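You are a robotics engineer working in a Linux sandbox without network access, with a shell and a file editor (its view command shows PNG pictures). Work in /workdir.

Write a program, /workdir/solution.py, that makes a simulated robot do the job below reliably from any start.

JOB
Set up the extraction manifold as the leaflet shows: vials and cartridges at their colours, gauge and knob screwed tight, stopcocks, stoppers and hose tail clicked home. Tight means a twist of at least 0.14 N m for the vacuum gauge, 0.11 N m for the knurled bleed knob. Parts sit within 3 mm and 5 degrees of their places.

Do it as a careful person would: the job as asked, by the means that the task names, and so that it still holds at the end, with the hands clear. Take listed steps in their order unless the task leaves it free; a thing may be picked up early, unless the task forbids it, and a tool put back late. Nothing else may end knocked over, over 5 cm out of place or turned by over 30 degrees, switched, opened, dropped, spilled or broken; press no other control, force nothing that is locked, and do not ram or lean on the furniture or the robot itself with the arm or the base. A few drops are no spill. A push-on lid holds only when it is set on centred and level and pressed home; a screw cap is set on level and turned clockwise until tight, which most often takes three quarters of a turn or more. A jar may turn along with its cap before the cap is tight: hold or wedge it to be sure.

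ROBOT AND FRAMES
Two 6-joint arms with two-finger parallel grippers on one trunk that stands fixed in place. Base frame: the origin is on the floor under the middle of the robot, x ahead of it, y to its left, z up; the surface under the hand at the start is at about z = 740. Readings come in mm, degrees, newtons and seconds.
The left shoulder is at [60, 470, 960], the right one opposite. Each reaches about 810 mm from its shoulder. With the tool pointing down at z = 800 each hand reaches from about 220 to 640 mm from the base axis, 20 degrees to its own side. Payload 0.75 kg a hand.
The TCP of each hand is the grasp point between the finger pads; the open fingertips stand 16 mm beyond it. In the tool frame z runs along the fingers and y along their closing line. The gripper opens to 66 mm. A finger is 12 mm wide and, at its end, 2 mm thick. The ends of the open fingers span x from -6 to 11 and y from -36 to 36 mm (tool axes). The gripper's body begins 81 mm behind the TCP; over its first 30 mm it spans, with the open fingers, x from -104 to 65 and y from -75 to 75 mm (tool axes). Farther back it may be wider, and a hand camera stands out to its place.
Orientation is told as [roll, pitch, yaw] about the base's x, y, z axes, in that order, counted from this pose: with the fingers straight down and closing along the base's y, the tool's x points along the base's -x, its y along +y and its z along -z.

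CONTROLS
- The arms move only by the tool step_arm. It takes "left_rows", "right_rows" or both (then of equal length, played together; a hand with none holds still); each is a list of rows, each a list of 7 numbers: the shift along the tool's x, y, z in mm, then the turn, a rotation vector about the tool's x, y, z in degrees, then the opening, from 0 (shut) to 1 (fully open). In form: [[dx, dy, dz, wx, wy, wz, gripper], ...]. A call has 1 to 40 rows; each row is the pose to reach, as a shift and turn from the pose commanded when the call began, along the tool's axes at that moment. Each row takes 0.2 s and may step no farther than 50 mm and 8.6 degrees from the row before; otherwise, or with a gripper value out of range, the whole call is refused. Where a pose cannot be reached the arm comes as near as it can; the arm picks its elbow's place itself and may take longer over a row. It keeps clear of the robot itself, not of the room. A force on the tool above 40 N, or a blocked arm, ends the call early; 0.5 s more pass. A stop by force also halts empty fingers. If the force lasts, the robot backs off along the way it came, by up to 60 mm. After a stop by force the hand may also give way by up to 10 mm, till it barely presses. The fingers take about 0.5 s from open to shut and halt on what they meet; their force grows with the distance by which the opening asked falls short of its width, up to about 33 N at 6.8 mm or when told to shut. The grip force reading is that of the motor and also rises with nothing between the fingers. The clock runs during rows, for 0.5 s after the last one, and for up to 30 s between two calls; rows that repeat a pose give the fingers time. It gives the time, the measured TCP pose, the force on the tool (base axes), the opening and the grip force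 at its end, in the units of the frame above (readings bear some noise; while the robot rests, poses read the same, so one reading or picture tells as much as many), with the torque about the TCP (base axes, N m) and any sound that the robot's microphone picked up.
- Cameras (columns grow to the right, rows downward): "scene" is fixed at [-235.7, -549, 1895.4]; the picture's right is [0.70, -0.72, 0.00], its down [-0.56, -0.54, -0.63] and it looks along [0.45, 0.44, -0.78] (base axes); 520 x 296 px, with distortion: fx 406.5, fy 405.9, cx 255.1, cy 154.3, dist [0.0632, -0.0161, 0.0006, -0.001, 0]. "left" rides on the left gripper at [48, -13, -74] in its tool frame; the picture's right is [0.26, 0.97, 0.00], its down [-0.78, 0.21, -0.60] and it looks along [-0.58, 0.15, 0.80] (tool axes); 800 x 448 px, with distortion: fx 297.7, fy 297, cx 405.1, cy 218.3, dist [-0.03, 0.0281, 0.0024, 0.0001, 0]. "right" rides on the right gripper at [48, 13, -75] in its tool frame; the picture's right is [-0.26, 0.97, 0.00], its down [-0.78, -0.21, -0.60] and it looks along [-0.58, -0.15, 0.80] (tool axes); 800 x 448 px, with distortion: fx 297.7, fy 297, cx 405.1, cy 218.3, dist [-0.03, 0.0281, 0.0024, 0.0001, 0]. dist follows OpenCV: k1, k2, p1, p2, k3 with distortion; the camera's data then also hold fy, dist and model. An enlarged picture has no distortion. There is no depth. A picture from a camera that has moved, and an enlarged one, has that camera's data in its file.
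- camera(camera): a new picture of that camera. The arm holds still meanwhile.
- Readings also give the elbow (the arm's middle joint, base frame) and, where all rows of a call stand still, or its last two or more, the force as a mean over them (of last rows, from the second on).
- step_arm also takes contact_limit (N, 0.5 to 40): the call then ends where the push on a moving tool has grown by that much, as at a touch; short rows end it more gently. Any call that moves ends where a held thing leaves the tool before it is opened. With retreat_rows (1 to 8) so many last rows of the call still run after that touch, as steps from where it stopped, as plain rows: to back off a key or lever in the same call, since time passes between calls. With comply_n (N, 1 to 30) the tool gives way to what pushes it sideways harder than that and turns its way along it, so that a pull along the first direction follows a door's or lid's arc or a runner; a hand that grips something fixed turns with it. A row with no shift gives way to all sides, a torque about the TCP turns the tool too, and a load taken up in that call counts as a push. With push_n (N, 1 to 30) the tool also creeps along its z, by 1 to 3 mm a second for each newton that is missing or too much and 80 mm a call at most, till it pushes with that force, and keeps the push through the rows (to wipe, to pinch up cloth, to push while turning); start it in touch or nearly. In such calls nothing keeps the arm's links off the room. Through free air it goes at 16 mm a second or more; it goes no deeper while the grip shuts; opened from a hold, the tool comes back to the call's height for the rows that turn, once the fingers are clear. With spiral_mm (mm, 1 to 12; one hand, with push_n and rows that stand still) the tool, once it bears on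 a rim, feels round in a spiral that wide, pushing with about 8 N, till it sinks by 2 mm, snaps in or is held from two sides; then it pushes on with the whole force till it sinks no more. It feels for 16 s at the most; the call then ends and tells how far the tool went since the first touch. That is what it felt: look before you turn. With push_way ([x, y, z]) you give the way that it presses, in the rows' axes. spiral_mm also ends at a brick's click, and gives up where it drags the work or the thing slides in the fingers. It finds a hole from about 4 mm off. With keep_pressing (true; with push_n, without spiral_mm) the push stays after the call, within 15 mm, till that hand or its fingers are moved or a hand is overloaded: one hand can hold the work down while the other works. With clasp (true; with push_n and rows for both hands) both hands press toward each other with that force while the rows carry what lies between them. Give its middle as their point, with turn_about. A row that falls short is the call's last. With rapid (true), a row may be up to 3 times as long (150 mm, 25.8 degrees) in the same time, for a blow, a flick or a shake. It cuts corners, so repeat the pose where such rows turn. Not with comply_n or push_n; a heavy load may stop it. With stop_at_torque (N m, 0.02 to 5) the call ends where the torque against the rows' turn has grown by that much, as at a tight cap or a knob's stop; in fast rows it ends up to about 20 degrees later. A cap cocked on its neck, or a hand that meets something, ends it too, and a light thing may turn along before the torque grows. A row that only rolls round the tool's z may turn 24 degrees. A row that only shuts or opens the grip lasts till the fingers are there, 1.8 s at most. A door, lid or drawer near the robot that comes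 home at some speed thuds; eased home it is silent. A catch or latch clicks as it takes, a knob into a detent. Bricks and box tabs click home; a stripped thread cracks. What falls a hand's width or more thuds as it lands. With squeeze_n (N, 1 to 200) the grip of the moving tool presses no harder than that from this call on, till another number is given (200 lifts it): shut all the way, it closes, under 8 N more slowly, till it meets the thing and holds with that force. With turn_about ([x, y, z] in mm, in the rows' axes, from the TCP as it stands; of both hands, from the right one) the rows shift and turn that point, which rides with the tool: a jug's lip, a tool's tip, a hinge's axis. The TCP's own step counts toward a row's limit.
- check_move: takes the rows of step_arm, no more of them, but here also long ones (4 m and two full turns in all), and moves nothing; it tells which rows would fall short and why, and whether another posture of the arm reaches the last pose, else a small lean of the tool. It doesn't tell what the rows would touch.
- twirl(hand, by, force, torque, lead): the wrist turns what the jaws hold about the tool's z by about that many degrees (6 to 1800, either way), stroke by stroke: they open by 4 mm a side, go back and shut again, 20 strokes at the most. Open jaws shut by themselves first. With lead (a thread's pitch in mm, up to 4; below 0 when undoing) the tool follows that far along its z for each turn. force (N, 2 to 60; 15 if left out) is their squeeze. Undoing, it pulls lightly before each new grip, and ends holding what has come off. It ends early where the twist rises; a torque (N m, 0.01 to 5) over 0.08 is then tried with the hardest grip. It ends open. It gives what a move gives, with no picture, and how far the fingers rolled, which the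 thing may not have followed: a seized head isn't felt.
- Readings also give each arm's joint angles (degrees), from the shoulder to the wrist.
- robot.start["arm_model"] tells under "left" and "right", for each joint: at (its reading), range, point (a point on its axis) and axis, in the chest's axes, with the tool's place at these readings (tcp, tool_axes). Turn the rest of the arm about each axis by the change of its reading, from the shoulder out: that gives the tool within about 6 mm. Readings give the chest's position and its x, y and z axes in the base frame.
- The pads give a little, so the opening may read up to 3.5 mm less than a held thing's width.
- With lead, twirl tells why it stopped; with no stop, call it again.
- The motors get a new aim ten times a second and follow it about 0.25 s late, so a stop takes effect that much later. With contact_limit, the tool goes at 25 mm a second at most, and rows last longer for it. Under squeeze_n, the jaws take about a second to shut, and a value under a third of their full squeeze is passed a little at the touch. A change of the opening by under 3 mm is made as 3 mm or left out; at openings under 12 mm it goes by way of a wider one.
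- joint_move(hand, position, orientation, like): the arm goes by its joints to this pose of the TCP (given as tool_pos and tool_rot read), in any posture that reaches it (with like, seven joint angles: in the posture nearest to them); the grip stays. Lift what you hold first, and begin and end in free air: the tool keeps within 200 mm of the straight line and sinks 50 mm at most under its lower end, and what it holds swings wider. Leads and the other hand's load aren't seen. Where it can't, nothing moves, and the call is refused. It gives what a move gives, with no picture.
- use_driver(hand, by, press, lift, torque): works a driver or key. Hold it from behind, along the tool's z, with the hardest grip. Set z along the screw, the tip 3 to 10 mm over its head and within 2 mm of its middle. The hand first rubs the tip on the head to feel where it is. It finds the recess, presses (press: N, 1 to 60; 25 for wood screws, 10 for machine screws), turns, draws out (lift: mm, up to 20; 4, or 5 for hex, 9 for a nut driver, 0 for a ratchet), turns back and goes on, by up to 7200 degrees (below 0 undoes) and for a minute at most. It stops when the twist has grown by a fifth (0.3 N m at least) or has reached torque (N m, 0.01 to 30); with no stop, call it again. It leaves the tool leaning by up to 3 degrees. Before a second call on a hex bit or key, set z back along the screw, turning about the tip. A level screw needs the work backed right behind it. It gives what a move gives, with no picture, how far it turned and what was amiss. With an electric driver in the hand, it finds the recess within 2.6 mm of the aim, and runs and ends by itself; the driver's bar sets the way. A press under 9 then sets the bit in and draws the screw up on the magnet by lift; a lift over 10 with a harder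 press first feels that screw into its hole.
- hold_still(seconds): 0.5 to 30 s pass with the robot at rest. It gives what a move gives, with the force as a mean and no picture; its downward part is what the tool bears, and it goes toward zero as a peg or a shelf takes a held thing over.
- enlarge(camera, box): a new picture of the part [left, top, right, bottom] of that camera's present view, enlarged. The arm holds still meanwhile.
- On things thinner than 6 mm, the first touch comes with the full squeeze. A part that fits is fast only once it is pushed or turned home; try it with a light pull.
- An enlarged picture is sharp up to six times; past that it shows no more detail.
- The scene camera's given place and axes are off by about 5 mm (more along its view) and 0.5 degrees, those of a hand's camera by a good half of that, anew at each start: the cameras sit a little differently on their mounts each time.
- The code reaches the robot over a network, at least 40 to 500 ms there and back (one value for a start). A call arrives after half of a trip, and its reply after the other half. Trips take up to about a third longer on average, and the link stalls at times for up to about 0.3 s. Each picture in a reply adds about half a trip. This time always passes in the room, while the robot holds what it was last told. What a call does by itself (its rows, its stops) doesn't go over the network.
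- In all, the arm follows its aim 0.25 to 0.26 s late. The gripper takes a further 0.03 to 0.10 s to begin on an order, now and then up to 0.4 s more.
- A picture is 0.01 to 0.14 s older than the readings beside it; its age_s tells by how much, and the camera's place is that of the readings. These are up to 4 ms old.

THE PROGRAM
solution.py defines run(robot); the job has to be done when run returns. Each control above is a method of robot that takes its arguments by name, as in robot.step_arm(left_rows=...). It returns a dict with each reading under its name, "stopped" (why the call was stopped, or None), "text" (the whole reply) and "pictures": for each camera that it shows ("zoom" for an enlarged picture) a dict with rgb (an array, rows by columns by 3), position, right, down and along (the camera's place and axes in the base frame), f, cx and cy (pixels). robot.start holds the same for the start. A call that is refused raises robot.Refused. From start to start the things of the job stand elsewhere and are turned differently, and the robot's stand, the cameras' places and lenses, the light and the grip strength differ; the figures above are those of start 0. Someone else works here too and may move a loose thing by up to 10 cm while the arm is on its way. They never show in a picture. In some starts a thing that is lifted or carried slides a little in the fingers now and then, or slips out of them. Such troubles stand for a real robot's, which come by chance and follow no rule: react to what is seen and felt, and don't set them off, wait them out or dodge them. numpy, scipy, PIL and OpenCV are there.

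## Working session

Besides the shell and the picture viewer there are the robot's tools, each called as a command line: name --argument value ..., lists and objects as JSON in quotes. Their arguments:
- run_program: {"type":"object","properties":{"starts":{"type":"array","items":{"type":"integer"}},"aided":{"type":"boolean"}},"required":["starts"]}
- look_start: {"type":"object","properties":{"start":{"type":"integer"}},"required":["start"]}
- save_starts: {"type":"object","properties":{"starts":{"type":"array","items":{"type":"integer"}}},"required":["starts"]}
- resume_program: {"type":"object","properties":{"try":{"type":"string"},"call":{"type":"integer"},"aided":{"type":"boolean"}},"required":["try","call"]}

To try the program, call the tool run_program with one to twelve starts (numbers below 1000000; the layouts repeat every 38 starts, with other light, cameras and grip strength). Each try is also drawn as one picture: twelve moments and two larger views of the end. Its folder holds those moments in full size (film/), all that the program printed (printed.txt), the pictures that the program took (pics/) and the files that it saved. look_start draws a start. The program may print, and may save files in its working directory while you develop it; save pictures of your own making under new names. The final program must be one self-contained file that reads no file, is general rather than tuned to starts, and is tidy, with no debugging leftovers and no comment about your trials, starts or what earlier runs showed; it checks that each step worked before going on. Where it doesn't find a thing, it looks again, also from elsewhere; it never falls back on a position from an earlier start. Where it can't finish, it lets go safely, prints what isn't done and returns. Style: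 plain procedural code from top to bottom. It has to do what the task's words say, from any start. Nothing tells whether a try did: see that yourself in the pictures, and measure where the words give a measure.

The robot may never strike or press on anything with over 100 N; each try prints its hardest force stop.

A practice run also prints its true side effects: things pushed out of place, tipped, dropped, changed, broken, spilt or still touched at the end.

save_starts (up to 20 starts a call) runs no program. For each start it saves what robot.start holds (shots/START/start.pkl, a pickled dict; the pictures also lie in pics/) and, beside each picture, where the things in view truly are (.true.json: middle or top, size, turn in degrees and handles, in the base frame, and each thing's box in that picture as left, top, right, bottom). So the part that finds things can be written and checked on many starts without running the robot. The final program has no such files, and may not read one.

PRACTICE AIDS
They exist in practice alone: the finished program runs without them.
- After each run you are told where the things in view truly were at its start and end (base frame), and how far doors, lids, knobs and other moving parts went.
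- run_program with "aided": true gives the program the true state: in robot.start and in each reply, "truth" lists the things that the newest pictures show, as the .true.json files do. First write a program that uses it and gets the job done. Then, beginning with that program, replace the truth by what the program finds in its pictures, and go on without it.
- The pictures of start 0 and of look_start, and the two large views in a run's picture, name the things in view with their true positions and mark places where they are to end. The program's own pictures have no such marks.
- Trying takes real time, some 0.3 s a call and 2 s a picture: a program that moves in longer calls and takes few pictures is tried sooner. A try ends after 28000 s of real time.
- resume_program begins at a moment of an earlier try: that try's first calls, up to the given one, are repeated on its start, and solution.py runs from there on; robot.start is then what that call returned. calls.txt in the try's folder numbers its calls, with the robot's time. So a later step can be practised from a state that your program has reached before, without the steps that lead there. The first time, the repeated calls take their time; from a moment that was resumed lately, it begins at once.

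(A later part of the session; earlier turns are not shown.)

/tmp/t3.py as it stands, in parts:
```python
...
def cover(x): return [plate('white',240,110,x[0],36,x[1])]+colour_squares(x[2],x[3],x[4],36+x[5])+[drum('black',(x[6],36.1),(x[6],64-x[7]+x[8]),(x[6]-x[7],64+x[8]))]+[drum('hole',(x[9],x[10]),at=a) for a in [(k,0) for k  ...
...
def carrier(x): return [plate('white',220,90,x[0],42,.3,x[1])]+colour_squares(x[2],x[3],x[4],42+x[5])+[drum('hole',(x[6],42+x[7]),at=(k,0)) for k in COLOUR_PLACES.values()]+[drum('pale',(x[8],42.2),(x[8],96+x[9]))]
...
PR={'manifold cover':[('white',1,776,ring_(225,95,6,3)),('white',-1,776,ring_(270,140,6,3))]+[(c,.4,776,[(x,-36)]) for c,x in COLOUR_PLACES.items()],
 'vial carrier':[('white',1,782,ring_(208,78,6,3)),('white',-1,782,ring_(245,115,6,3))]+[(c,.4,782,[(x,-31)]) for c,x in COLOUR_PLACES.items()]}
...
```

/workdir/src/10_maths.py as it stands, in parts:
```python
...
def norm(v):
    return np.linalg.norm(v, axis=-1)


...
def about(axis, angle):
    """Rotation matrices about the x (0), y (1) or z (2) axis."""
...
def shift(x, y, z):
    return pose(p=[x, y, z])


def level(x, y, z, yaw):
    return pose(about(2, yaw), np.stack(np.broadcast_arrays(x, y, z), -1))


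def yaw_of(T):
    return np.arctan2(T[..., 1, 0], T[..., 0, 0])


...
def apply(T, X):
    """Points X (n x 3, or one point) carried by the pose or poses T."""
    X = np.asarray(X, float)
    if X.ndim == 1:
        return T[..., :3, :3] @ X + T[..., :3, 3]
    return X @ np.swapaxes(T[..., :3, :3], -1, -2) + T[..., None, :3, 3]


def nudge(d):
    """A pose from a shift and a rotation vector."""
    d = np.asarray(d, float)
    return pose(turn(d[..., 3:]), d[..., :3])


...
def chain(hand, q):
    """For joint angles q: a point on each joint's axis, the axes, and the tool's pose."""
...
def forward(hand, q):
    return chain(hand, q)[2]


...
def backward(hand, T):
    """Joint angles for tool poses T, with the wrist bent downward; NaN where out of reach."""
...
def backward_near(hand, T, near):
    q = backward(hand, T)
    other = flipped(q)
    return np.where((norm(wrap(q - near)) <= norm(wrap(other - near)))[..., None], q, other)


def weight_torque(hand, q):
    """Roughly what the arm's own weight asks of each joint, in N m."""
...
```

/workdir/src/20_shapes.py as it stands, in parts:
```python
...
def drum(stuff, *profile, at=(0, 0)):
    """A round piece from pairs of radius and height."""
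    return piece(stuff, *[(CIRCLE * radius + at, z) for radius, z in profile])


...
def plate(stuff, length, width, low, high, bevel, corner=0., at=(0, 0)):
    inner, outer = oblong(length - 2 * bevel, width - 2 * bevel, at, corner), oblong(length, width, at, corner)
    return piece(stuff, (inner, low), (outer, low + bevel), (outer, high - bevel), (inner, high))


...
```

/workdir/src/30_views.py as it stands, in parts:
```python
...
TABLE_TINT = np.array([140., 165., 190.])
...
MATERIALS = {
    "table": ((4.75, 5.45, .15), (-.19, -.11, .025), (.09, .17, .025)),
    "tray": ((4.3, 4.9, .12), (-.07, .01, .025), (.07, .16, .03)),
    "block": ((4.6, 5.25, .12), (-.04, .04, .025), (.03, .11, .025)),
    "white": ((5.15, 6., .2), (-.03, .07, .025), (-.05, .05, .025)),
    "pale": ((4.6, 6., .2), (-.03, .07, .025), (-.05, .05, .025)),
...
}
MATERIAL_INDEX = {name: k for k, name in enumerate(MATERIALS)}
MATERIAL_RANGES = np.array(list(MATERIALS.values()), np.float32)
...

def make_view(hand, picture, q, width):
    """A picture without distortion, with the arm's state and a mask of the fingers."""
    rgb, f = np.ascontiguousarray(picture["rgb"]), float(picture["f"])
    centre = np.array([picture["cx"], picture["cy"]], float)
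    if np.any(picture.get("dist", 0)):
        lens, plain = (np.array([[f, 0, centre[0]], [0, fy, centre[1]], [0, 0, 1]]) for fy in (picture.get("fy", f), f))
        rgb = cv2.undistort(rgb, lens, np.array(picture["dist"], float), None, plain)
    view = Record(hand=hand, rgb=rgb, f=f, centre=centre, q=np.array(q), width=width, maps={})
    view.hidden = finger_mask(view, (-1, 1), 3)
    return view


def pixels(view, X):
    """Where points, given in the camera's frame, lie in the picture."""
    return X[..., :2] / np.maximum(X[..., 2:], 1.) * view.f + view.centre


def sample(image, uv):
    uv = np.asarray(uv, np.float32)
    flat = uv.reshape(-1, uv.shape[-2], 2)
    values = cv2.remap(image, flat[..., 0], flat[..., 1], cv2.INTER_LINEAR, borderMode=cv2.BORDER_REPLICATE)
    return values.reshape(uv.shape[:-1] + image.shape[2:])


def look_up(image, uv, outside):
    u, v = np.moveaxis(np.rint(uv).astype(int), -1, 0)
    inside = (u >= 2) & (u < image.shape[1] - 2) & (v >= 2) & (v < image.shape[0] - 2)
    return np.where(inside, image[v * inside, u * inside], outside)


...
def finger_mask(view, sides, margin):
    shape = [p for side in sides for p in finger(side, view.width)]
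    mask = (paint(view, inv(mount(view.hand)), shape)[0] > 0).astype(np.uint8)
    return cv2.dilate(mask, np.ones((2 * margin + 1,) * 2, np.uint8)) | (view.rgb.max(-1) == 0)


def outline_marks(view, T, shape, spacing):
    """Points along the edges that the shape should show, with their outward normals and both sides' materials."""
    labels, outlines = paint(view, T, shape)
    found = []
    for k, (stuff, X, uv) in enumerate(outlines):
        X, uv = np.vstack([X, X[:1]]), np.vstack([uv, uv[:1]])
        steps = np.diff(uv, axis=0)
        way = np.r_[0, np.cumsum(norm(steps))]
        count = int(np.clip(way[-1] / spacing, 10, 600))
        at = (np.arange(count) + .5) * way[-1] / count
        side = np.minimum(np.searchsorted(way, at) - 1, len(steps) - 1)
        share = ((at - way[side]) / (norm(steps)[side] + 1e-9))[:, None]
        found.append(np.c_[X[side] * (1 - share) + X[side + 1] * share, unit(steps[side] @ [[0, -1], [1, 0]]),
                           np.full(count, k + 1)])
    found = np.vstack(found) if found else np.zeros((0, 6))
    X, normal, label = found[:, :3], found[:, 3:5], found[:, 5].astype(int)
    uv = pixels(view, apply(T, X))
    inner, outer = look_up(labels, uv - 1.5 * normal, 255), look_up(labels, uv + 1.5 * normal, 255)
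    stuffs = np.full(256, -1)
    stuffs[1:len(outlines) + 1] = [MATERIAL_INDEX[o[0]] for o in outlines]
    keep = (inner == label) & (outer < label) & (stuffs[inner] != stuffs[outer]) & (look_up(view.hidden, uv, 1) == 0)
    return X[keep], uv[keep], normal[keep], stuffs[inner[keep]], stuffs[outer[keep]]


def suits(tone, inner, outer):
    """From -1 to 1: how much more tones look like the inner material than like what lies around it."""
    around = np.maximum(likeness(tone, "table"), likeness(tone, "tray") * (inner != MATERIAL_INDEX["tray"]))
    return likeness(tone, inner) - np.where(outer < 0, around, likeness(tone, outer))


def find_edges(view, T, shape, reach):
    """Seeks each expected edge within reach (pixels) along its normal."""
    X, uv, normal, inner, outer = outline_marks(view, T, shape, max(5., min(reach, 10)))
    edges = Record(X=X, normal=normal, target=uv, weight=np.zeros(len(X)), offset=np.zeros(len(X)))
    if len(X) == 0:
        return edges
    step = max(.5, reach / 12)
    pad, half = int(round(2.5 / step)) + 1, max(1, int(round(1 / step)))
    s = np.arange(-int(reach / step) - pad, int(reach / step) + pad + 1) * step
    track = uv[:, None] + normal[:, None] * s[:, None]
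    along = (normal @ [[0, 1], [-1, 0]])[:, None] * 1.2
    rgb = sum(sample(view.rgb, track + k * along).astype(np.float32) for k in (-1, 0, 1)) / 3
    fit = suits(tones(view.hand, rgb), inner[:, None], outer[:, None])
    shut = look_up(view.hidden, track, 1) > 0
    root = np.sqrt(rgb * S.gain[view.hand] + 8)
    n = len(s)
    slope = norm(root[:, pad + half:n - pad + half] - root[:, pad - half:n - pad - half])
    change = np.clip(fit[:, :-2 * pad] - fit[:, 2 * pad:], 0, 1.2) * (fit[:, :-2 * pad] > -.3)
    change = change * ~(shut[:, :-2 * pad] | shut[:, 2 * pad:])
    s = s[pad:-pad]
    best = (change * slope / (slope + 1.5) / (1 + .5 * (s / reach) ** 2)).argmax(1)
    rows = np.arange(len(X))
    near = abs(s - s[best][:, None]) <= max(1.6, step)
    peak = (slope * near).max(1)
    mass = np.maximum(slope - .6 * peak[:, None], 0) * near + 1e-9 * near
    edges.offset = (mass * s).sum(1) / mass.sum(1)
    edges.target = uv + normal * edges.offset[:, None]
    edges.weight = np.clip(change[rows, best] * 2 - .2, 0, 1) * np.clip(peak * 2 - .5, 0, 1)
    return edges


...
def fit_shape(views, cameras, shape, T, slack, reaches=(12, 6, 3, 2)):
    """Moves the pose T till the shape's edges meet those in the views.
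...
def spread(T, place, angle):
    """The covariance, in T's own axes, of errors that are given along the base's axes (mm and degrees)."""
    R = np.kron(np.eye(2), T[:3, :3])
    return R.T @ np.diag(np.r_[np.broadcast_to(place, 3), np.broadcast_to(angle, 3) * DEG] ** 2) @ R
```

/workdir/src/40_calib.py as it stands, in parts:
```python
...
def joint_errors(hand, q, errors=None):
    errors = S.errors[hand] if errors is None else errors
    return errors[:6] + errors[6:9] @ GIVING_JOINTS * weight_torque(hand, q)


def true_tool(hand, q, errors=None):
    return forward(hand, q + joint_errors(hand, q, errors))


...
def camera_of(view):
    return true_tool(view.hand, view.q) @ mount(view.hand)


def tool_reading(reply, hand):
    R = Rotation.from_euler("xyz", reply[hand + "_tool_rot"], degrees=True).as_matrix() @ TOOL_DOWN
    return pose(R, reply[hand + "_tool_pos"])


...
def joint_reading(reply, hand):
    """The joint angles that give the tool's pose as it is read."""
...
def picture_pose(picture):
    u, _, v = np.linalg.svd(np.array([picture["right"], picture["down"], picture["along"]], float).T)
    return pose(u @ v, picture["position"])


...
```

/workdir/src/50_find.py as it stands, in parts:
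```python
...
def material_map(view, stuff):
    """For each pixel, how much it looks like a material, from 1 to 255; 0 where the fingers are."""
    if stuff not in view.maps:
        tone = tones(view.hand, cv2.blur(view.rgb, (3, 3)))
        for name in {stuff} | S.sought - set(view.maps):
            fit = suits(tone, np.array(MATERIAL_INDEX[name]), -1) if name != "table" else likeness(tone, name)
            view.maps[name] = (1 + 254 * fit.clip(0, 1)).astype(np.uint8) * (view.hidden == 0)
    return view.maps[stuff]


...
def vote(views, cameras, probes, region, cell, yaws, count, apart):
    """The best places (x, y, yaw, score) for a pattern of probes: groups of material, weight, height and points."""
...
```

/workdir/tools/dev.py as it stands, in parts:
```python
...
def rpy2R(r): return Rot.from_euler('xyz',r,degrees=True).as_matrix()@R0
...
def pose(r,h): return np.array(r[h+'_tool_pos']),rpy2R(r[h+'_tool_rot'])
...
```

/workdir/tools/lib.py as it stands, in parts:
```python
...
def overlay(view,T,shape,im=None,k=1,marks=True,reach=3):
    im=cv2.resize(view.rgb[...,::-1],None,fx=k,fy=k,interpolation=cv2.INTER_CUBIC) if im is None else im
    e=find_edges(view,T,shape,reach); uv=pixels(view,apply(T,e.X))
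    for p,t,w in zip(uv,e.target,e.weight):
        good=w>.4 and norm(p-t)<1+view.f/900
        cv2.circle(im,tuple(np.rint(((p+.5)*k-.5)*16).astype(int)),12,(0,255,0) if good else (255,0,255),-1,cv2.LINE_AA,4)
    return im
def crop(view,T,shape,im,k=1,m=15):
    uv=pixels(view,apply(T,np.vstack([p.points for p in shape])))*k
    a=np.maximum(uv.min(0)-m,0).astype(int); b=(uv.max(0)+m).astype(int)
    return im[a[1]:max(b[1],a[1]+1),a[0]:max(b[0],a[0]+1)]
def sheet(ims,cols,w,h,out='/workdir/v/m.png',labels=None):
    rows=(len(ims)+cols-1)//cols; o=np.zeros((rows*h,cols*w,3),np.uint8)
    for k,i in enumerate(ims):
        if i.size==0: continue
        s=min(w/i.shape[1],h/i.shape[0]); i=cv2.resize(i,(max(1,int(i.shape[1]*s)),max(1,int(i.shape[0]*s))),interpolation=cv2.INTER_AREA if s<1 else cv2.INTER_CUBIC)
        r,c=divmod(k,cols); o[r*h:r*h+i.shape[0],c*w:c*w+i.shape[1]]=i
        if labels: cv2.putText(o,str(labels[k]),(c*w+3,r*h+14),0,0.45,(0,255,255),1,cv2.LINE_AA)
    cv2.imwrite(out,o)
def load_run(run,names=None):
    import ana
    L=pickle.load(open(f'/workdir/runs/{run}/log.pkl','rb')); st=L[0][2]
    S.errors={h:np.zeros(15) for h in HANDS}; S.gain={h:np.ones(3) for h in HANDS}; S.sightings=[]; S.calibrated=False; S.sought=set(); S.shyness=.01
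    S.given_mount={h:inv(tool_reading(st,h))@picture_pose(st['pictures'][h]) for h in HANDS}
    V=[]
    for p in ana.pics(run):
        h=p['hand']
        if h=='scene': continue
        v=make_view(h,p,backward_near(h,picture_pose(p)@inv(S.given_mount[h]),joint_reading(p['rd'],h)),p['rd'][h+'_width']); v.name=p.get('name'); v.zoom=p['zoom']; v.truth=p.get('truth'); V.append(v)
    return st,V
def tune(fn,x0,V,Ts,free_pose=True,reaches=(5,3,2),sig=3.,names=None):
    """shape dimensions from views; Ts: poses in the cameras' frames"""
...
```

View /workdir/v/m.png

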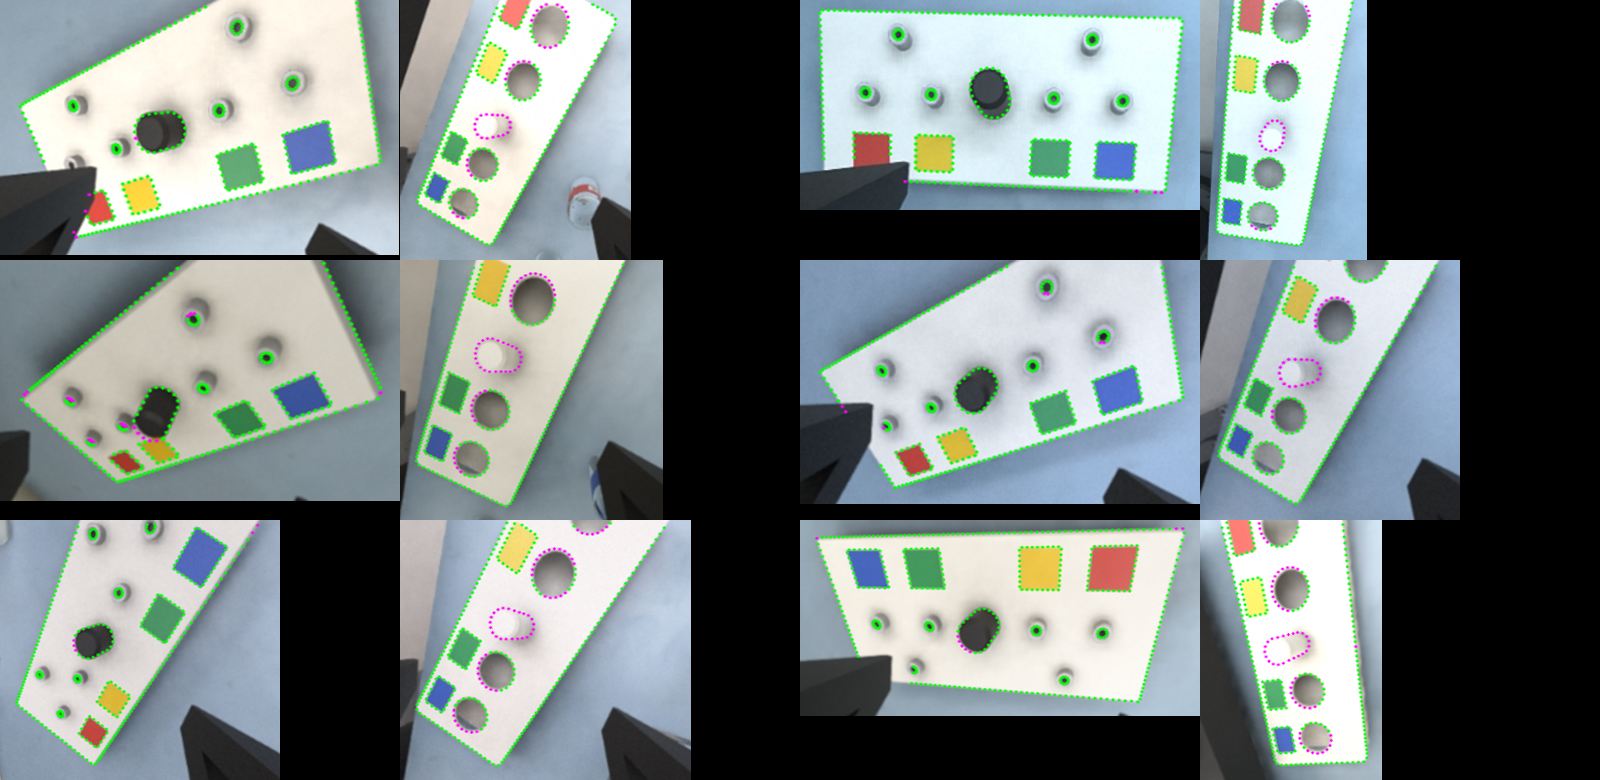

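```bash
cd /workdir && python3 - <<'E'
s=open('src/30_views.py').read()
a=s.index('MATERIAL_INDEX ='); b=s.index('def make_view')
s=s[:a]+'''STUFF = {name: k for k, name in enumerate([*MATERIALS, "ground"])}
AROUND = np.array([STUFF["table" if name in ("tray", "block") else "ground"] for name in STUFF])


def learn_colours(hand, gain):
    """Tabulates, for a camera with this cast, how much each colour looks like each material."""
    rgb = np.indices((64, 64, 64), np.float32).reshape(3, -1) * 4 + 1.5
    r, g, b = rgb * np.float32(gain)[:, None] + 12
    tinted = np.maximum(np.clip((250 - rgb.max(0)) / 10, 0, 1), rgb.min(0) < 205)
    tones = np.log((r + g + b) / 3), tinted * np.log(r / g), tinted * np.log(b / g)
    table = []
    for ranges in MATERIALS.values():
        beyond = sum(((t - t.clip(low, high)) / fall) ** 2 for t, (low, high, fall) in zip(tones, ranges))
        table.append((255 / (1 + .25 * beyond) ** 2).astype(np.uint8))
    S.gain[hand] = gain
    S.likeness[hand] = np.array(table + [np.maximum(table[STUFF["table"]], table[STUFF["tray"]])])


def colour_codes(rgb):
    levels = rgb.astype(np.int32) >> 2
    return levels[..., 0] << 12 | levels[..., 1] << 6 | levels[..., 2]


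def suits(hand, codes, inner, outer):
    """From -1 to 1: how much more colours look like the inner material than like the outer one."""
    return (S.likeness[hand][inner, codes] - S.likeness[hand][outer, codes].astype(np.float32)) / 255


'''+s[b:]
a=s.index('def suits(tone'); b=s.index('def find_edges')
s=s[:a]+s[b:]
s=s.replace('MATERIAL_INDEX[o[0]]','STUFF[o[0]]')
s=s.replace('''    return X[keep], uv[keep], normal[keep], stuffs[inner[keep]], stuffs[outer[keep]]''','''    inner, outer = stuffs[inner[keep]], stuffs[outer[keep]]
    return X[keep], uv[keep], normal[keep], inner, np.where(outer < 0, AROUND[inner], outer)''')
s=s.replace("fit = suits(tones(view.hand, rgb), inner[:, None], outer[:, None])","fit = suits(view.hand, colour_codes(rgb), inner[:, None], outer[:, None])")
s=s.replace("| (view.rgb.max(-1) == 0)","| view.blank")
s=s.replace('''    if np.any(picture.get("dist", 0)):
        lens, plain = (np.array([[f, 0, centre[0]], [0, fy, centre[1]], [0, 0, 1]]) for fy in (picture.get("fy", f), f))
        rgb = cv2.undistort(rgb, lens, np.array(picture["dist"], float), None, plain)
    view = Record(hand=hand, rgb=rgb, f=f, centre=centre, q=np.array(q), width=width, maps={})''','''    blank = np.zeros(rgb.shape[:2], np.uint8)
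    if np.any(picture.get("dist", 0)):
        lens, plain = (np.array([[f, 0, centre[0]], [0, fy, centre[1]], [0, 0, 1]]) for fy in (picture.get("fy", f), f))
        maps = cv2.initUndistortRectifyMap(lens, np.array(picture["dist"], float), None, plain, blank.shape[::-1], cv2.CV_32F)
        rgb = cv2.remap(rgb, *maps, cv2.INTER_CUBIC, borderMode=cv2.BORDER_REPLICATE)
        blank = cv2.remap(blank, *maps, cv2.INTER_NEAREST, borderValue=1)
    view = Record(hand=hand, rgb=rgb, blank=blank, f=f, centre=centre, q=np.array(q), width=width, maps={})''')
open('src/30_views.py','w').write(s)
s=open('src/50_find.py').read()
a=s.index('    if stuff not in view.maps:'); b=s.index('    return view.maps[stuff]')
s=s[:a]+'''    if stuff not in view.maps:
        likeness, k = S.likeness[view.hand], STUFF[stuff]
        table = likeness[k] if stuff in ("table", "ground") else cv2.subtract(likeness[k], likeness[AROUND[k]]).ravel()
        view.maps[stuff] = np.maximum(table, 1)[colour_codes(cv2.blur(view.rgb, (3, 3)))] * (view.hidden == 0)
'''+s[b:]
open('src/50_find.py','w').write(s)
s=open('tools/lib.py').read()
s=s.replace("S.sought=set();","S.likeness={};")
s=s.replace("    return st,V\n","""    for h in HANDS:
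        if any(v.hand==h for v in V): learn_colours(h,table_gain([v for v in V if v.hand==h]))
    return st,V
def grid_(l,w,n,m,at=(0,0)): return np.stack(np.meshgrid(np.linspace(-l/2,l/2,n),np.linspace(-w/2,w/2,m)),-1).reshape(-1,2)+at
def ring_(l,w,n,m,at=(0,0)):
    g=grid_(l,w,n,m); return g[(abs(g[:,0])>l/2-1)|(abs(g[:,1])>w/2-1)]+at
def table_gain(V):
    x=[]
    for v in V:
        C=camera_of(v); g=np.c_[grid_(300,700,30,60,(450,250*SIDE[v.hand])),np.full(1800,TABLE)]; uv=pixels(v,apply(inv(C),g)); ok=look_up(v.hidden,uv,1)==0
        if ok.any(): x.append(sample(v.rgb,uv[ok]))
    x=np.vstack(x).astype(float)+1; x=x[x.sum(1)>np.percentile(x.sum(1),35)]; b=x[:,2]/x[:,0]; x=x[b>np.percentile(b,45)]
    return TABLE_TINT/np.median(x,0)
""")
open('tools/lib.py','w').write(s)
E
cat > /tmp/t4.py <<'E'
import sys; sys.path.insert(0,'tools'); sys.path.insert(0,'/tmp')
from lib import *
from t3 import cover,cx,carrier,kx,PR
for s in (5,7,9):
    st,V=load_run(f'007_start{s}'); t=time.time(); out={'manifold cover':[],'vial carrier':[]}
    for v in V:
        if v.name not in PR: continue
        C=camera_of(v); tr=[o for o in st['truth'] if o['name']==v.name][0]; c=np.array(tr['centre'][:2])
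        x,y,yaw,sc=vote([v],[C],PR[v.name],np.array([c-150,c+150]),4,np.arange(60)*6*DEG,1,50)[0]
        T=level(x,y,TABLE,yaw); shape=cover(cx) if v.name[0]=='m' else carrier(kx)
        r=fit_shape([v],[C],shape,T,spread(T,[10,10,25],4),(24,16,10,5,3,2)); v.maps={}
        if r.share>.5: out[v.name].append((v,inv(C)@r.T))
    print(time.time()-t)
    tune(cover,cx,*zip(*out['manifold cover'])); tune(carrier,kx,*zip(*out['vial carrier']))
E
python3 /tmp/t4.py
```

```text
3.4953393936157227
tuned [ 23.99   1.99  25.41  23.41 -36.12   0.14  11.4    3.06  -2.18   2.27  44.72  62.07  35.95] +- [0.21 0.11 0.04 0.04 0.03 0.1  0.03 0.7  0.67 0.02 0.1  0.04 0.05] res 0.13 4591
tuned [ 40.37   6.45  25.58  17.45 -30.93  -0.42  14.59  -1.42   9.12  -2.12] +- [0.18 0.17 0.05 0.04 0.03 0.07 0.02 0.08 0.09 0.25] res 0.19 4273
3.3550527095794678
tuned [ 34.45  -0.14  25.52  23.53 -36.16   0.25  11.52   3.3   -1.8    2.37  44.71  62.06  36.08] +- [0.29 0.19 0.03 0.03 0.02 0.13 0.03 1.04 1.03 0.01 0.13 0.04 0.04] res 0.16 4941
tuned [ 40.07   6.41  25.61  17.51 -30.92  -0.4   14.68  -1.24   9.37  -3.06] +- [0.19 0.16 0.04 0.04 0.03 0.07 0.02 0.08 0.12 0.33] res 0.18 4254
3.014483690261841
tuned [ 29.14   1.98  25.56  23.59 -36.13   0.26  11.53   3.05  -1.91   2.49  44.56  62.15  36.08] +- [0.41 0.16 0.03 0.03 0.02 0.16 0.03 1.04 1.03 0.01 0.16 0.04 0.04] res 0.14 4989
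tuned [ 40.08   6.32  25.62  17.55 -30.97  -0.57  14.46  -1.91   8.95  -2.05] +- [0.18 0.18 0.04 0.04 0.03 0.07 0.02 0.09 0.1  0.27] res 0.2 4352
```

```bash
cd /workdir && for pw in 1 1.5 2; do python3 - <<E
import re
s=open('src/30_views.py').read()
s=re.sub(r"    root = .*\n","    root = (rgb * S.gain[view.hand] / 150) ** $pw * 6 / $pw\n",s)
open('src/30_views.py','w').write(s)
E
echo pw $pw; python3 /tmp/t4.py | grep tuned | sed 's/+-.*res/res/'; done
```

```text
pw 1
tuned [ 24.31   2.02  25.73  23.71 -36.17   0.23  11.58   3.33  -1.78   2.49  44.85  62.08  35.97] res 0.13 4610
tuned [ 40.67   6.39  25.79  17.7  -30.94  -0.33  14.69  -1.29   9.1   -2.08] res 0.16 4264
tuned [ 34.9   -0.36  26.    24.   -36.     0.1   11.69   3.33  -1.72   2.58  44.85  62.1   36.08] res 0.22 3530
tuned [ 40.38   6.35  25.79  17.75 -30.95  -0.31  14.74  -1.17   9.34  -3.09] res 0.16 4260
tuned [ 33.08   0.91  25.8   23.83 -36.18   0.3   11.66   2.98  -1.76   2.67  44.65  62.2   36.1 ] res 0.13 5007
tuned [ 40.5    6.31  25.8   17.75 -30.96  -0.41  14.56  -1.76   8.95  -2.  ] res 0.17 4352
pw 1.5
tuned [ 25.05   2.06  26.    23.98 -36.23   0.32  11.76   3.6   -1.41   2.72  45.04  62.1   35.98] res 0.14 4644
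tuned [ 40.97   6.29  25.99  17.93 -30.96  -0.24  14.78  -1.19   9.08  -1.96] res 0.13 4264
tuned [ 35.23   0.22  26.    24.   -36.     0.1   11.69   2.64  -1.38   2.81  45.86  62.12  36.09] res 0.34 3533
tuned [ 40.69   6.26  25.97  17.96 -30.96  -0.23  14.82  -1.07   9.35  -3.  ] res 0.13 4258
tuned [ 34.71  -0.3   26.    24.   -36.     0.1   11.83   3.09  -1.67   2.85  44.7   62.28  36.13] res 0.23 3573
tuned [ 40.89   6.29  25.98  17.95 -30.95  -0.29  14.66  -1.62   8.95  -1.96] res 0.14 4353
pw 2
tuned [ 33.36   2.13  26.24  24.2  -36.32   0.36  11.91   3.42  -1.49   2.99  45.32  62.07  35.92] res 0.16 4651
tuned [ 41.2    6.2   26.16  18.14 -30.98  -0.13  14.87  -1.05   9.09  -1.9 ] res 0.12 4265
tuned [ 35.29   0.18  26.    24.   -36.     0.1   11.84   2.81  -1.36   3.03  45.87  62.12  36.1 ] res 0.44 3531
tuned [ 40.86   6.18  26.14  18.17 -30.98  -0.12  14.9   -0.89   9.4   -3.1 ] res 0.12 4265
tuned [ 34.98   0.58  26.18  24.13 -36.06   1.11  11.8    2.67  -1.04   3.02  45.64  62.15  36.02] res 0.3 5038
tuned [ 41.23   6.24  26.14  18.15 -30.95  -0.16  14.76  -1.45   8.92  -1.86] res 0.13 4352
```

```bash
cd /workdir && python3 - <<'E'
s=open('src/30_views.py').read()
a=s.index('    root = '); b=s.index('    change = np.clip(fit')
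s=s[:a]+'''    rgb *= S.gain[view.hand].astype(np.float32)
    slope, light_slope = (norm((v[:, 2 * half:] - v[:, :-2 * half])[:, pad - half:half - pad]) for v in (rgb, rgb ** 1.5))
'''+s[b:]
a=s.index('    best = (change'); b=s.index('    edges.offset = (mass')
s=s[:a]+'''    best = (change * slope / (slope + 30) / (1 + .5 * (s / reach) ** 2)).argmax(1)
    near = abs(s - s[best][:, None]) <= max(1.6, step)
    mass = (np.maximum(light_slope - .6 * (light_slope * near).max(1)[:, None], 0) + 1e-9) * near
'''+s[b:]
s=s.replace("np.clip(change[rows, best] * 2 - .2, 0, 1) * np.clip(peak * 2 - .5, 0, 1)","np.clip(change[np.arange(len(X)), best] * 2 - .2, 0, 1) * np.clip((slope * near).max(1) / 10 - .5, 0, 1)")
open('src/30_views.py','w').write(s)
E
cat > /tmp/t5.py <<'E'
import sys; sys.path.insert(0,'tools')
from lib import *
HO=[(x,y) for y in(90,30) for x in(-66,-22,22,66)]+[(-66,-30),(-22,-30)]
def tray(x): return [plate('tray',180,240,0,18,x[0],x[1])]+[drum('black',(x[2],18+x[3]),at=(np.sign(a)*(x[4] if abs(a)>40 else x[5]),{90:x[6],30:x[7],-30:x[8]}[b])) for a,b in HO]
tx=[.5,6,2.6,.1,66,22,90,30,-30]
def block(x): return [plate('block',108,110,0,40,x[0],0,(174,0))]+[drum(s,(r,40),(r,40+h-.7),(r-.7,40+h),at=a) for s,r,h,a in(('brass',x[1],x[2],x[3:5]),('brass',x[5],x[6],x[7:9]),('steel',x[9],x[10],x[11:13]))]
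bx=[2,4,10,180,28,4,10,161,-34,3,10,208,-34]
PT=[('tray',1,758,ring_(165,225,5,6)),('tray',-1,758,ring_(205,265,5,6)),('black',.5,758,HO)]
PB=[('block',1,780,grid_(80,90,4,4,(6,0))),('block',-.7,780,ring_(130,135,4,4)[np.array(ring_(130,135,4,4))[:,0]>-60]),('brass',.4,786,[(6,28)]),('brass',.4,786,[(-13,-34)])]
if __name__=='__main__':
  ims=[]
  for s in (0,7):
    st,V=load_run(f'008_start{s}'); out=[];sh=[]
    for v in V:
        if v.name!='tray': continue
        C=camera_of(v); R=[]
        for x,y,yaw,sc in vote([v],[C],PT,np.array([[250,-350],[600,50]]),4,np.arange(60)*6*DEG,1,50):
          for d in (0,np.pi):
            T=level(x,y,TABLE,yaw+d); R.append(fit_shape([v],[C],tray(tx),T,spread(T,[10,10,25],4),(16,10,5,3,2)))
        r=max(R,key=lambda r:r.share); sh.append((r.share,min(r.share for r in R),yaw_of(r.T)/DEG)); v.maps={}
        if r.share>.5: out.append((v,inv(C)@r.T))
        if len(sh)%11==3: ims.append(crop(v,inv(C)@r.T,tray(tx),overlay(v,inv(C)@r.T,tray(tx))))
    print(np.array(sh).T); tune(tray,tx,*zip(*out))
  st,V=load_run('005_start0'); out=[]
  for v in V[-8:]:
        C=camera_of(v)
        x,y,yaw,sc=vote([v],[C],PB,np.array([[250,0],[700,550]]),3,np.arange(60)*6*DEG,1,50)[0]
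        T=level(x,y,TABLE,yaw)@shift(-174,0,0); r=fit_shape([v],[C],block(bx),T,spread(T,[20,20,25],4),(24,16,10,5,3,2)); print(round(sc,2),r.share,r.T[:3,3],yaw_of(r.T)/DEG)
        if r.share>.4: out.append((v,inv(C)@r.T))
        ims.append(crop(v,inv(C)@r.T,block(bx),overlay(v,inv(C)@r.T,block(bx))))
  tune(block,bx,*zip(*out))
  sheet(ims,4,400,300)
E
rm -f v/m.png; python3 /tmp/t5.py
```

```text
[[   0.09    0.07    0.04    0.64    0.64    0.11    0.72    0.13    0.75    0.53    0.61    0.71    0.77    0.71    0.7     0.75    0.1     0.72    0.08    0.09
     0.2     0.38]
 [   0.09    0.07    0.04    0.53    0.63    0.07    0.68    0.12    0.66    0.53    0.52    0.67    0.62    0.58    0.6     0.63    0.09    0.62    0.08    0.09
     0.19    0.32]
 [  96.35 -135.33  -90.08  -93.13  -92.54  111.66  -92.86  -90.03  -92.65  -93.15  -92.43  -92.34  -92.71  -92.49  -93.24  -93.29 -137.59  -92.76 -128.9  -120.86
   -86.3   -92.31]]
tuned [  0.66   8.04   2.92  -0.55  65.97  22.09  90.01  30.05 -30.09] +- [0.24 0.18 0.03 0.18 0.07 0.06 0.1  0.1  0.14] res 0.11 2030
[[   0.24    0.67    0.51    0.41    0.73    0.12    0.13    0.75    0.68    0.43    0.77    0.13    0.65    0.17    0.53    0.68    0.68    0.71    0.64    0.58
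     0.11    0.74]
 [   0.23    0.56    0.5     0.27    0.66    0.09    0.11    0.68    0.64    0.43    0.64    0.11    0.55    0.13    0.39    0.59    0.6     0.59    0.53    0.54
     0.06    0.58]
 [  84.09  -92.57  -92.83  -93.34  -92.57   72.81 -103.82  -92.34  -92.1   -92.55  -92.98   12.3   -91.53   -9.04  -93.07  -91.93  -92.6   -92.93  -91.94  -91.09
    83.57  -93.23]]
tuned [  0.99   7.74   2.95  -0.8   65.99  22.04  89.92  29.98 -29.97] +- [0.23 0.2  0.03 0.18 0.06 0.05 0.09 0.08 0.1 ] res 0.16 2234
1.29 0.8065873131360093 [414.79 133.71 734.41] 64.35891083649594
1.31 0.6941519285503187 [564.92 447.52 727.21] -115.52223775473122
1.39 0.788224634916886 [411.43 122.57 735.24] 64.4171061402953
1.4 0.8404766903726029 [411.78 124.69 734.36] 64.36658517653079
1.21 0.7001786990599199 [409.18 132.48 730.91] 64.07287932512362
0.81 0.07631129505103117 [467.87 109.58 742.57] 87.47277810523171
1.21 0.64020315547512 [415.69 129.55 727.56] 64.18083481423521
1.14 0.5255001772071513 [554.45 447.64 741.09] -111.33396019684523
tuned [  2.9    3.62  11.92 180.35  28.61   4.01   9.67 161.55 -32.72   2.83   7.33 208.3  -32.75] +- [0.29 0.05 0.38 0.09 0.06 0.05 0.3  0.1  0.09 0.09 0.7  0.1  0.15] res 0.24 1134
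```

View /workdir/v/m.png

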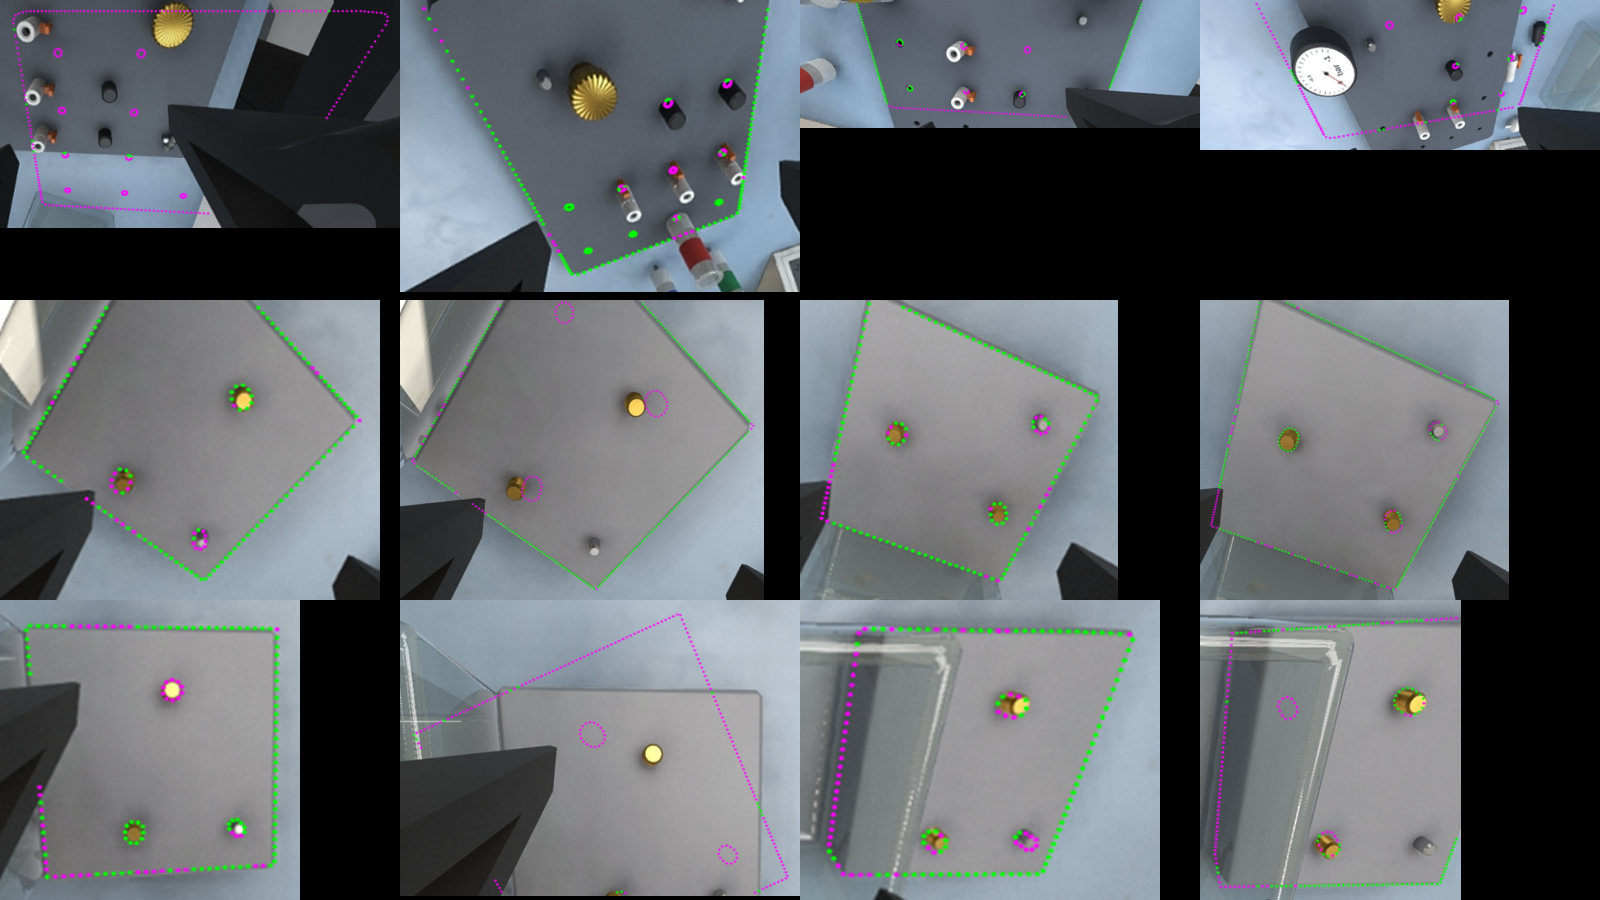

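```bash
cd /workdir && cat > /tmp/t6.py <<'E'
import sys; sys.path.insert(0,'tools')
from lib import *
import dev
for run in ['007_start0','007_start3','007_start5','007_start7','007_start9','007_start11','008_start0','008_start7']:
    L=pickle.load(open(f'runs/{run}/log.pkl','rb')); last=L[0][2]; D=[];TT=[]
    for i,(k,kw,r,t) in enumerate(L):
        if k=='joint_move' and L[i+1][0]=='hold_still':
            h=kw['hand']; q=joint_reading(L[i+1][2],h); q0=joint_reading(last,h); qc=backward_near(h,pose(dev.rpy2R(kw['orientation']),kw['position']),q)
            D.append((qc-q,q-q0,weight_torque(h,q),q-joint_reading(r,h))); TT.append((abs(q-q0).max()/DEG,r['time_s']-last['time_s'],t))
        if 'left_tool_pos' in r: last=r
    D=np.array(D); o=[]
    for j in range(6):
        m=abs(D[:,1,j])>4*DEG; sg=np.sign(D[m,1,j]); ta=D[m,2,j]
        A=np.c_[ta,sg,sg*abs(ta)] if j in(1,2) else np.c_[ta,sg]; x=np.linalg.lstsq(A,D[m,0,j]/DEG,rcond=None)[0]; o.append(f"{x} {np.std(A@x-D[m,0,j]/DEG):.2f}")
    print(run,' | '.join(o))
print(D[:,2].min(0),D[:,2].max(0)); print(np.array(sorted(TT))[::3].T); print(np.std(D[:,3],0)/DEG)
print(L[5][2]['text'])
E
python3 /tmp/t6.py
```

```text
007_start0 [0.   0.17] 0.08 | [-0.21  0.61  0.07] 0.09 | [-0.07  0.43 -0.03] 0.13 | [-0.7   0.14] 0.11 | [-0.27  0.2 ] 0.11 | [-1.91  0.2 ] 0.14
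007_start3 [0.  0.2] 0.08 | [-0.21  0.62  0.08] 0.07 | [-0.1   0.7  -0.07] 0.13 | [-0.58  0.12] 0.18 | [-0.2   0.19] 0.13 | [-1.85  0.14] 0.20
007_start5 [0.   0.18] 0.11 | [-0.21  0.47  0.11] 0.14 | [-0.09 -0.13  0.17] 0.16 | [-1.03  0.11] 0.16 | [-0.27  0.23] 0.16 | [-1.05  0.22] 0.22
007_start7 [0.   0.16] 0.07 | [-0.2   0.58  0.1 ] 0.12 | [-0.12  0.06  0.13] 0.22 | [-0.84  0.11] 0.11 | [-0.44  0.31] 0.17 | [-0.33  0.21] 0.15
007_start9 [0.   0.17] 0.07 | [-0.2   0.6   0.09] 0.11 | [-0.1   0.24  0.06] 0.21 | [-0.74  0.06] 0.10 | [-0.31  0.24] 0.14 | [-0.09  0.16] 0.18
007_start11 [0.   0.13] 0.08 | [-0.19  0.46  0.09] 0.10 | [-0.11  0.1   0.12] 0.22 | [-0.46  0.14] 0.10 | [-0.27  0.21] 0.20 | [-1.44  0.18] 0.10
008_start0 [0.   0.16] 0.05 | [-0.2   0.54  0.07] 0.11 | [-0.1   0.62 -0.07] 0.12 | [-0.75  0.15] 0.17 | [-0.17  0.16] 0.13 | [3.68 0.22] 0.17
008_start7 [0.   0.14] 0.05 | [-0.2   0.29  0.12] 0.13 | [-0.1  -0.26  0.18] 0.18 | [-0.69  0.08] 0.13 | [-0.26  0.23] 0.19 | [-2.55  0.13] 0.14
[ 0.    3.61  3.11 -0.53 -0.28 -0.06] [0.   8.62 3.68 0.45 0.29 0.04]
[[ 20.61  24.58  27.52  34.32  36.59  44.44  44.99  49.55  57.67  67.4  151.9 ]
 [  1.6    2.9    2.9    3.1    3.3    3.4    3.1    3.3    3.7    3.9    3.  ]
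 [  1.39   1.79   1.9    1.75   2.02   2.34   1.73   1.85   1.94   3.02   2.51]]
[0.09 0.11 0.2  0.16 0.16 0.18]
time_s: 10.1
left_tool_pos: [351.2, 449.0, 1041.6]
left_tool_rot: [0.1, 1.6, 0.2]
left_contact_force: [7.6, -1.2, 1.2]
left_torque: [0.05, 0.19, 0.04]
left_width: 65.9
left_grasp_force: 0.0
left_joint angles: [4.1, -11.5, 0.0, 106.2, 0.1, 87.0, 4.2]
left_elbow: [59.2, 469.9, 1266.1]
right_tool_pos: [426.5, -213.1, 910.4]
right_tool_rot: [-15.9, -8.4, 160.9]
right_contact_force: [-0.1, 0.5, 4.4]
right_torque: [-0.18, 0.29, 0.15]
right_width: 65.9
right_grasp_force: 0.1
right_joint angles: [27.6, 18.3, 0.0, 96.5, 19.4, 60.5, -141.1]
right_elbow: [194.0, -400.1, 1225.9]
chest position: [0.2, -0.1, 960.1]
chest axes: [[1.0, 0.0, 0.0], [0.0, 1.0, 0.0], [0.0, 0.0, 1.0]]
```

```bash
cd /workdir && df -h . | tail -1 && cat > src/60_move.py <<'E'


# ------------------------------------------------------------------ driving the arms

JOINT_LOW = np.array([-150, -95, 10, -165, 16, -168]) * DEG
JOINT_HIGH = np.array([150, 64, 170, 165, 120, 168]) * DEG
SAG = np.array([0, -.2, -.1, -.7, -.27, -1]) * DEG          # per N m of weight
FRICTION = np.array([.17, .55, .15, .12, .22, .18]) * DEG   # how far a joint trails its aim
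LOAD_FRICTION = np.array([0, .09, .1, 0, 0, 0]) * DEG


def call(control, **arguments):
    reply = getattr(S.robot, control)(**arguments)
    take_readings(reply)
    return reply


def take_readings(reply):
    for hand in HANDS:
        S.q[hand], S.width[hand] = joint_reading(reply, hand), float(reply[hand + "_width"])


def tool(hand):
    return true_tool(hand, S.q[hand])


def joints_for(hand, T):
    """What the joints must read for the tool to be truly at T; NaN where out of reach."""
    q = backward(hand, T)
    return q - joint_errors(hand, q - S.errors[hand][:6])


def leeway(q):
    """How far (radians) the joints are from their limits and from a stretched elbow; below 0 if out of reach."""
    return np.nan_to_num(np.minimum(q - JOINT_LOW, JOINT_HIGH - q).min(-1), nan=-1.)


def lag(hand, q):
    """By how much the aim leads each joint against its weight, and by how much more to make it move."""
    torque = weight_torque(hand, q) + S.load[hand] * load_torque(hand, q)
    return SAG * torque, FRICTION + LOAD_FRICTION * abs(torque)


def load_torque(hand, q):
    points, axes, T = chain(hand, q)
    return .00981 * np.cross(T[..., None, :3, 3] - points, axes)[..., 2]


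def send(hand, aims, openings=None, **options):
    """Plays aims for the joints, one a row, in as many calls as it takes."""
    openings = np.broadcast_to(S.opening[hand] if openings is None else openings, len(aims))
    for k in range(0, len(aims), 40):
        steps = gap(forward(hand, S.aim[hand]), forward(hand, aims[k:k + 40]))
        rows = np.c_[steps[:, :3], steps[:, 3:] / DEG, np.clip(openings[k:k + 40] / FULL_OPENING, 0, 1)]
        reply = call("step_arm", **{hand + "_rows": rows.round(4).tolist()}, **options)
        S.aim[hand], S.opening[hand] = aims[k:k + 40][-1], float(openings[k:k + 40][-1])
        if reply["stopped"]:
            break
    return reply


def in_steps(hand, waypoints, stride, twist):
    """Joint angles along waypoints, so that no step is longer than stride (mm) or turns more than twist (degrees)."""
    dense = np.vstack([np.linspace(a, b, 24, endpoint=False) for a, b in zip(waypoints[:-1], waypoints[1:])] + [waypoints[-1]])
    T = forward(hand, dense)
    steps = gap(T[:-1], T[1:])
    effort = np.max([norm(steps[:, :3]) / stride, norm(steps[:, 3:]) / DEG / twist, abs(np.diff(dense, axis=0)).max(1) / DEG / twist / 1.2], 0)
    way = np.r_[0, np.cumsum(effort + 1e-9)]
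    marks = [0.]
    while marks[-1] < way[-1]:
        marks.append(marks[-1] + min(1., .3 + .35 * (len(marks) - 1), .2 + .45 * (way[-1] - marks[-1])))
    marks = np.array(marks[1:]) * way[-1] / marks[-1]
    return np.stack([np.interp(marks, way, dense[:, j]) for j in range(6)], 1)


def follow(hand, waypoints, stride=42., twist=7., dwell=2, opening=None, **options):
    """Takes the joints through waypoints, leading each by its lag, and leaves them at rest in the last."""
    path = in_steps(hand, np.vstack([S.q[hand], waypoints]), stride, twist)
    way = np.tanh(np.diff(np.vstack([S.q[hand], path]), axis=0) * len(path) ** .5 / (.06 * DEG))
    sag, friction = lag(hand, path)
    aims = path + sag + way * friction + S.trim[hand]
    rest = path[-1] + sag[-1] + S.trim[hand]
    aims = np.vstack([aims] + [aims[-1]] * dwell + [rest])
    reply = send(hand, aims, opening, **options)
    reply["way"] = way[-1]
    return reply


def arrive(hand, goal, within=.5, tries=4):
    """Corrects the joints till the tool is at their goal."""
    for _ in range(tries):
        miss = gap(forward(hand, S.q[hand]), forward(hand, goal))
        if norm(miss[:3]) + 30 * norm(miss[3:]) < within:
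            break
        follow(hand, goal)
E
cat > tools/live.py <<'E'
"""dev harness for live experiments"""
import sys; sys.path.insert(0,'/workdir/tools')
from lib import *
import lib
LOG=[]
class Rec:
    def __init__(s,robot): s.r=robot; s.start=robot.start; s.Refused=robot.Refused
    def __getattr__(s,k):
        def f(**kw):
            t=time.time(); r=getattr(s.r,k)(**kw)
            LOG.append((k,kw,{a:b for a,b in r.items() if a!='pictures'},time.time()-t)); return r
        return f
def save(**extra): pickle.dump(dict(log=LOG,**extra),open('log.pkl','wb'))
def extra_text(r): return ' | '.join(l for l in r['text'].split('\n') if not l.startswith(('left_','right_','chest','truth')))
E
cat > solution.py <<'E'
import sys; sys.path.insert(0,'/workdir/tools')
from live import *
def run(robot):
    S.robot=Rec(robot); st=robot.start
    S.q={};S.width={};take_readings(st); S.errors={h:np.zeros(15) for h in HANDS}; S.load={h:0 for h in HANDS}; S.trim={h:np.zeros(6) for h in HANDS}
    S.aim={h:S.q[h].copy() for h in HANDS}; S.opening={h:66. for h in HANDS}
    h='left'; M=inv(tool_reading(st,h))@picture_pose(st['pictures'][h])
    def show(tag,goal,r):
        d=gap(forward(h,goal),forward(h,S.q[h])); print(tag,r['time_s'],(S.q[h]-goal)/DEG,d[:3],r['stopped'] or '')
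    g=backward(h,pose(about(2,.3)@TOOL_DOWN,[430,420,980]))
    r=follow(h,g); show('go',g,r)
    for k in range(3):
        r=call('hold_still',seconds=2); show('hold',g,r)
    for k in range(3):
        r=send(h,S.aim[h][None]); show('same',g,r)
        p=S.robot.enlarge(camera=h,box=[300,30,500,142])['pictures']['zoom']; print('   cam',(backward(h,picture_pose(p)@inv(M))-g)/DEG)
    rng=np.random.default_rng(0)
    for k in range(8):
        T=forward(h,g)@nudge(rng.normal(size=6)*[1,1,1,.003,.003,.003]*[40,15,5,2][k%4]); T[2,3]=np.clip(T[2,3],950,1050); g=backward(h,T)
        r=follow(h,g,dwell=[2,4][k//4]); show('go',g,r); print('     way',r['way'])
        r=follow(h,g,dwell=[2,4][k//4]); show('  fix',g,r)
        p=S.robot.enlarge(camera=h,box=[300,30,500,142])['pictures']['zoom']; print('   cam',(backward(h,picture_pose(p)@inv(M))-g)/DEG)
    save()
E
```

```text
/dev/vda        252G  2.5G   79G   3% /
```

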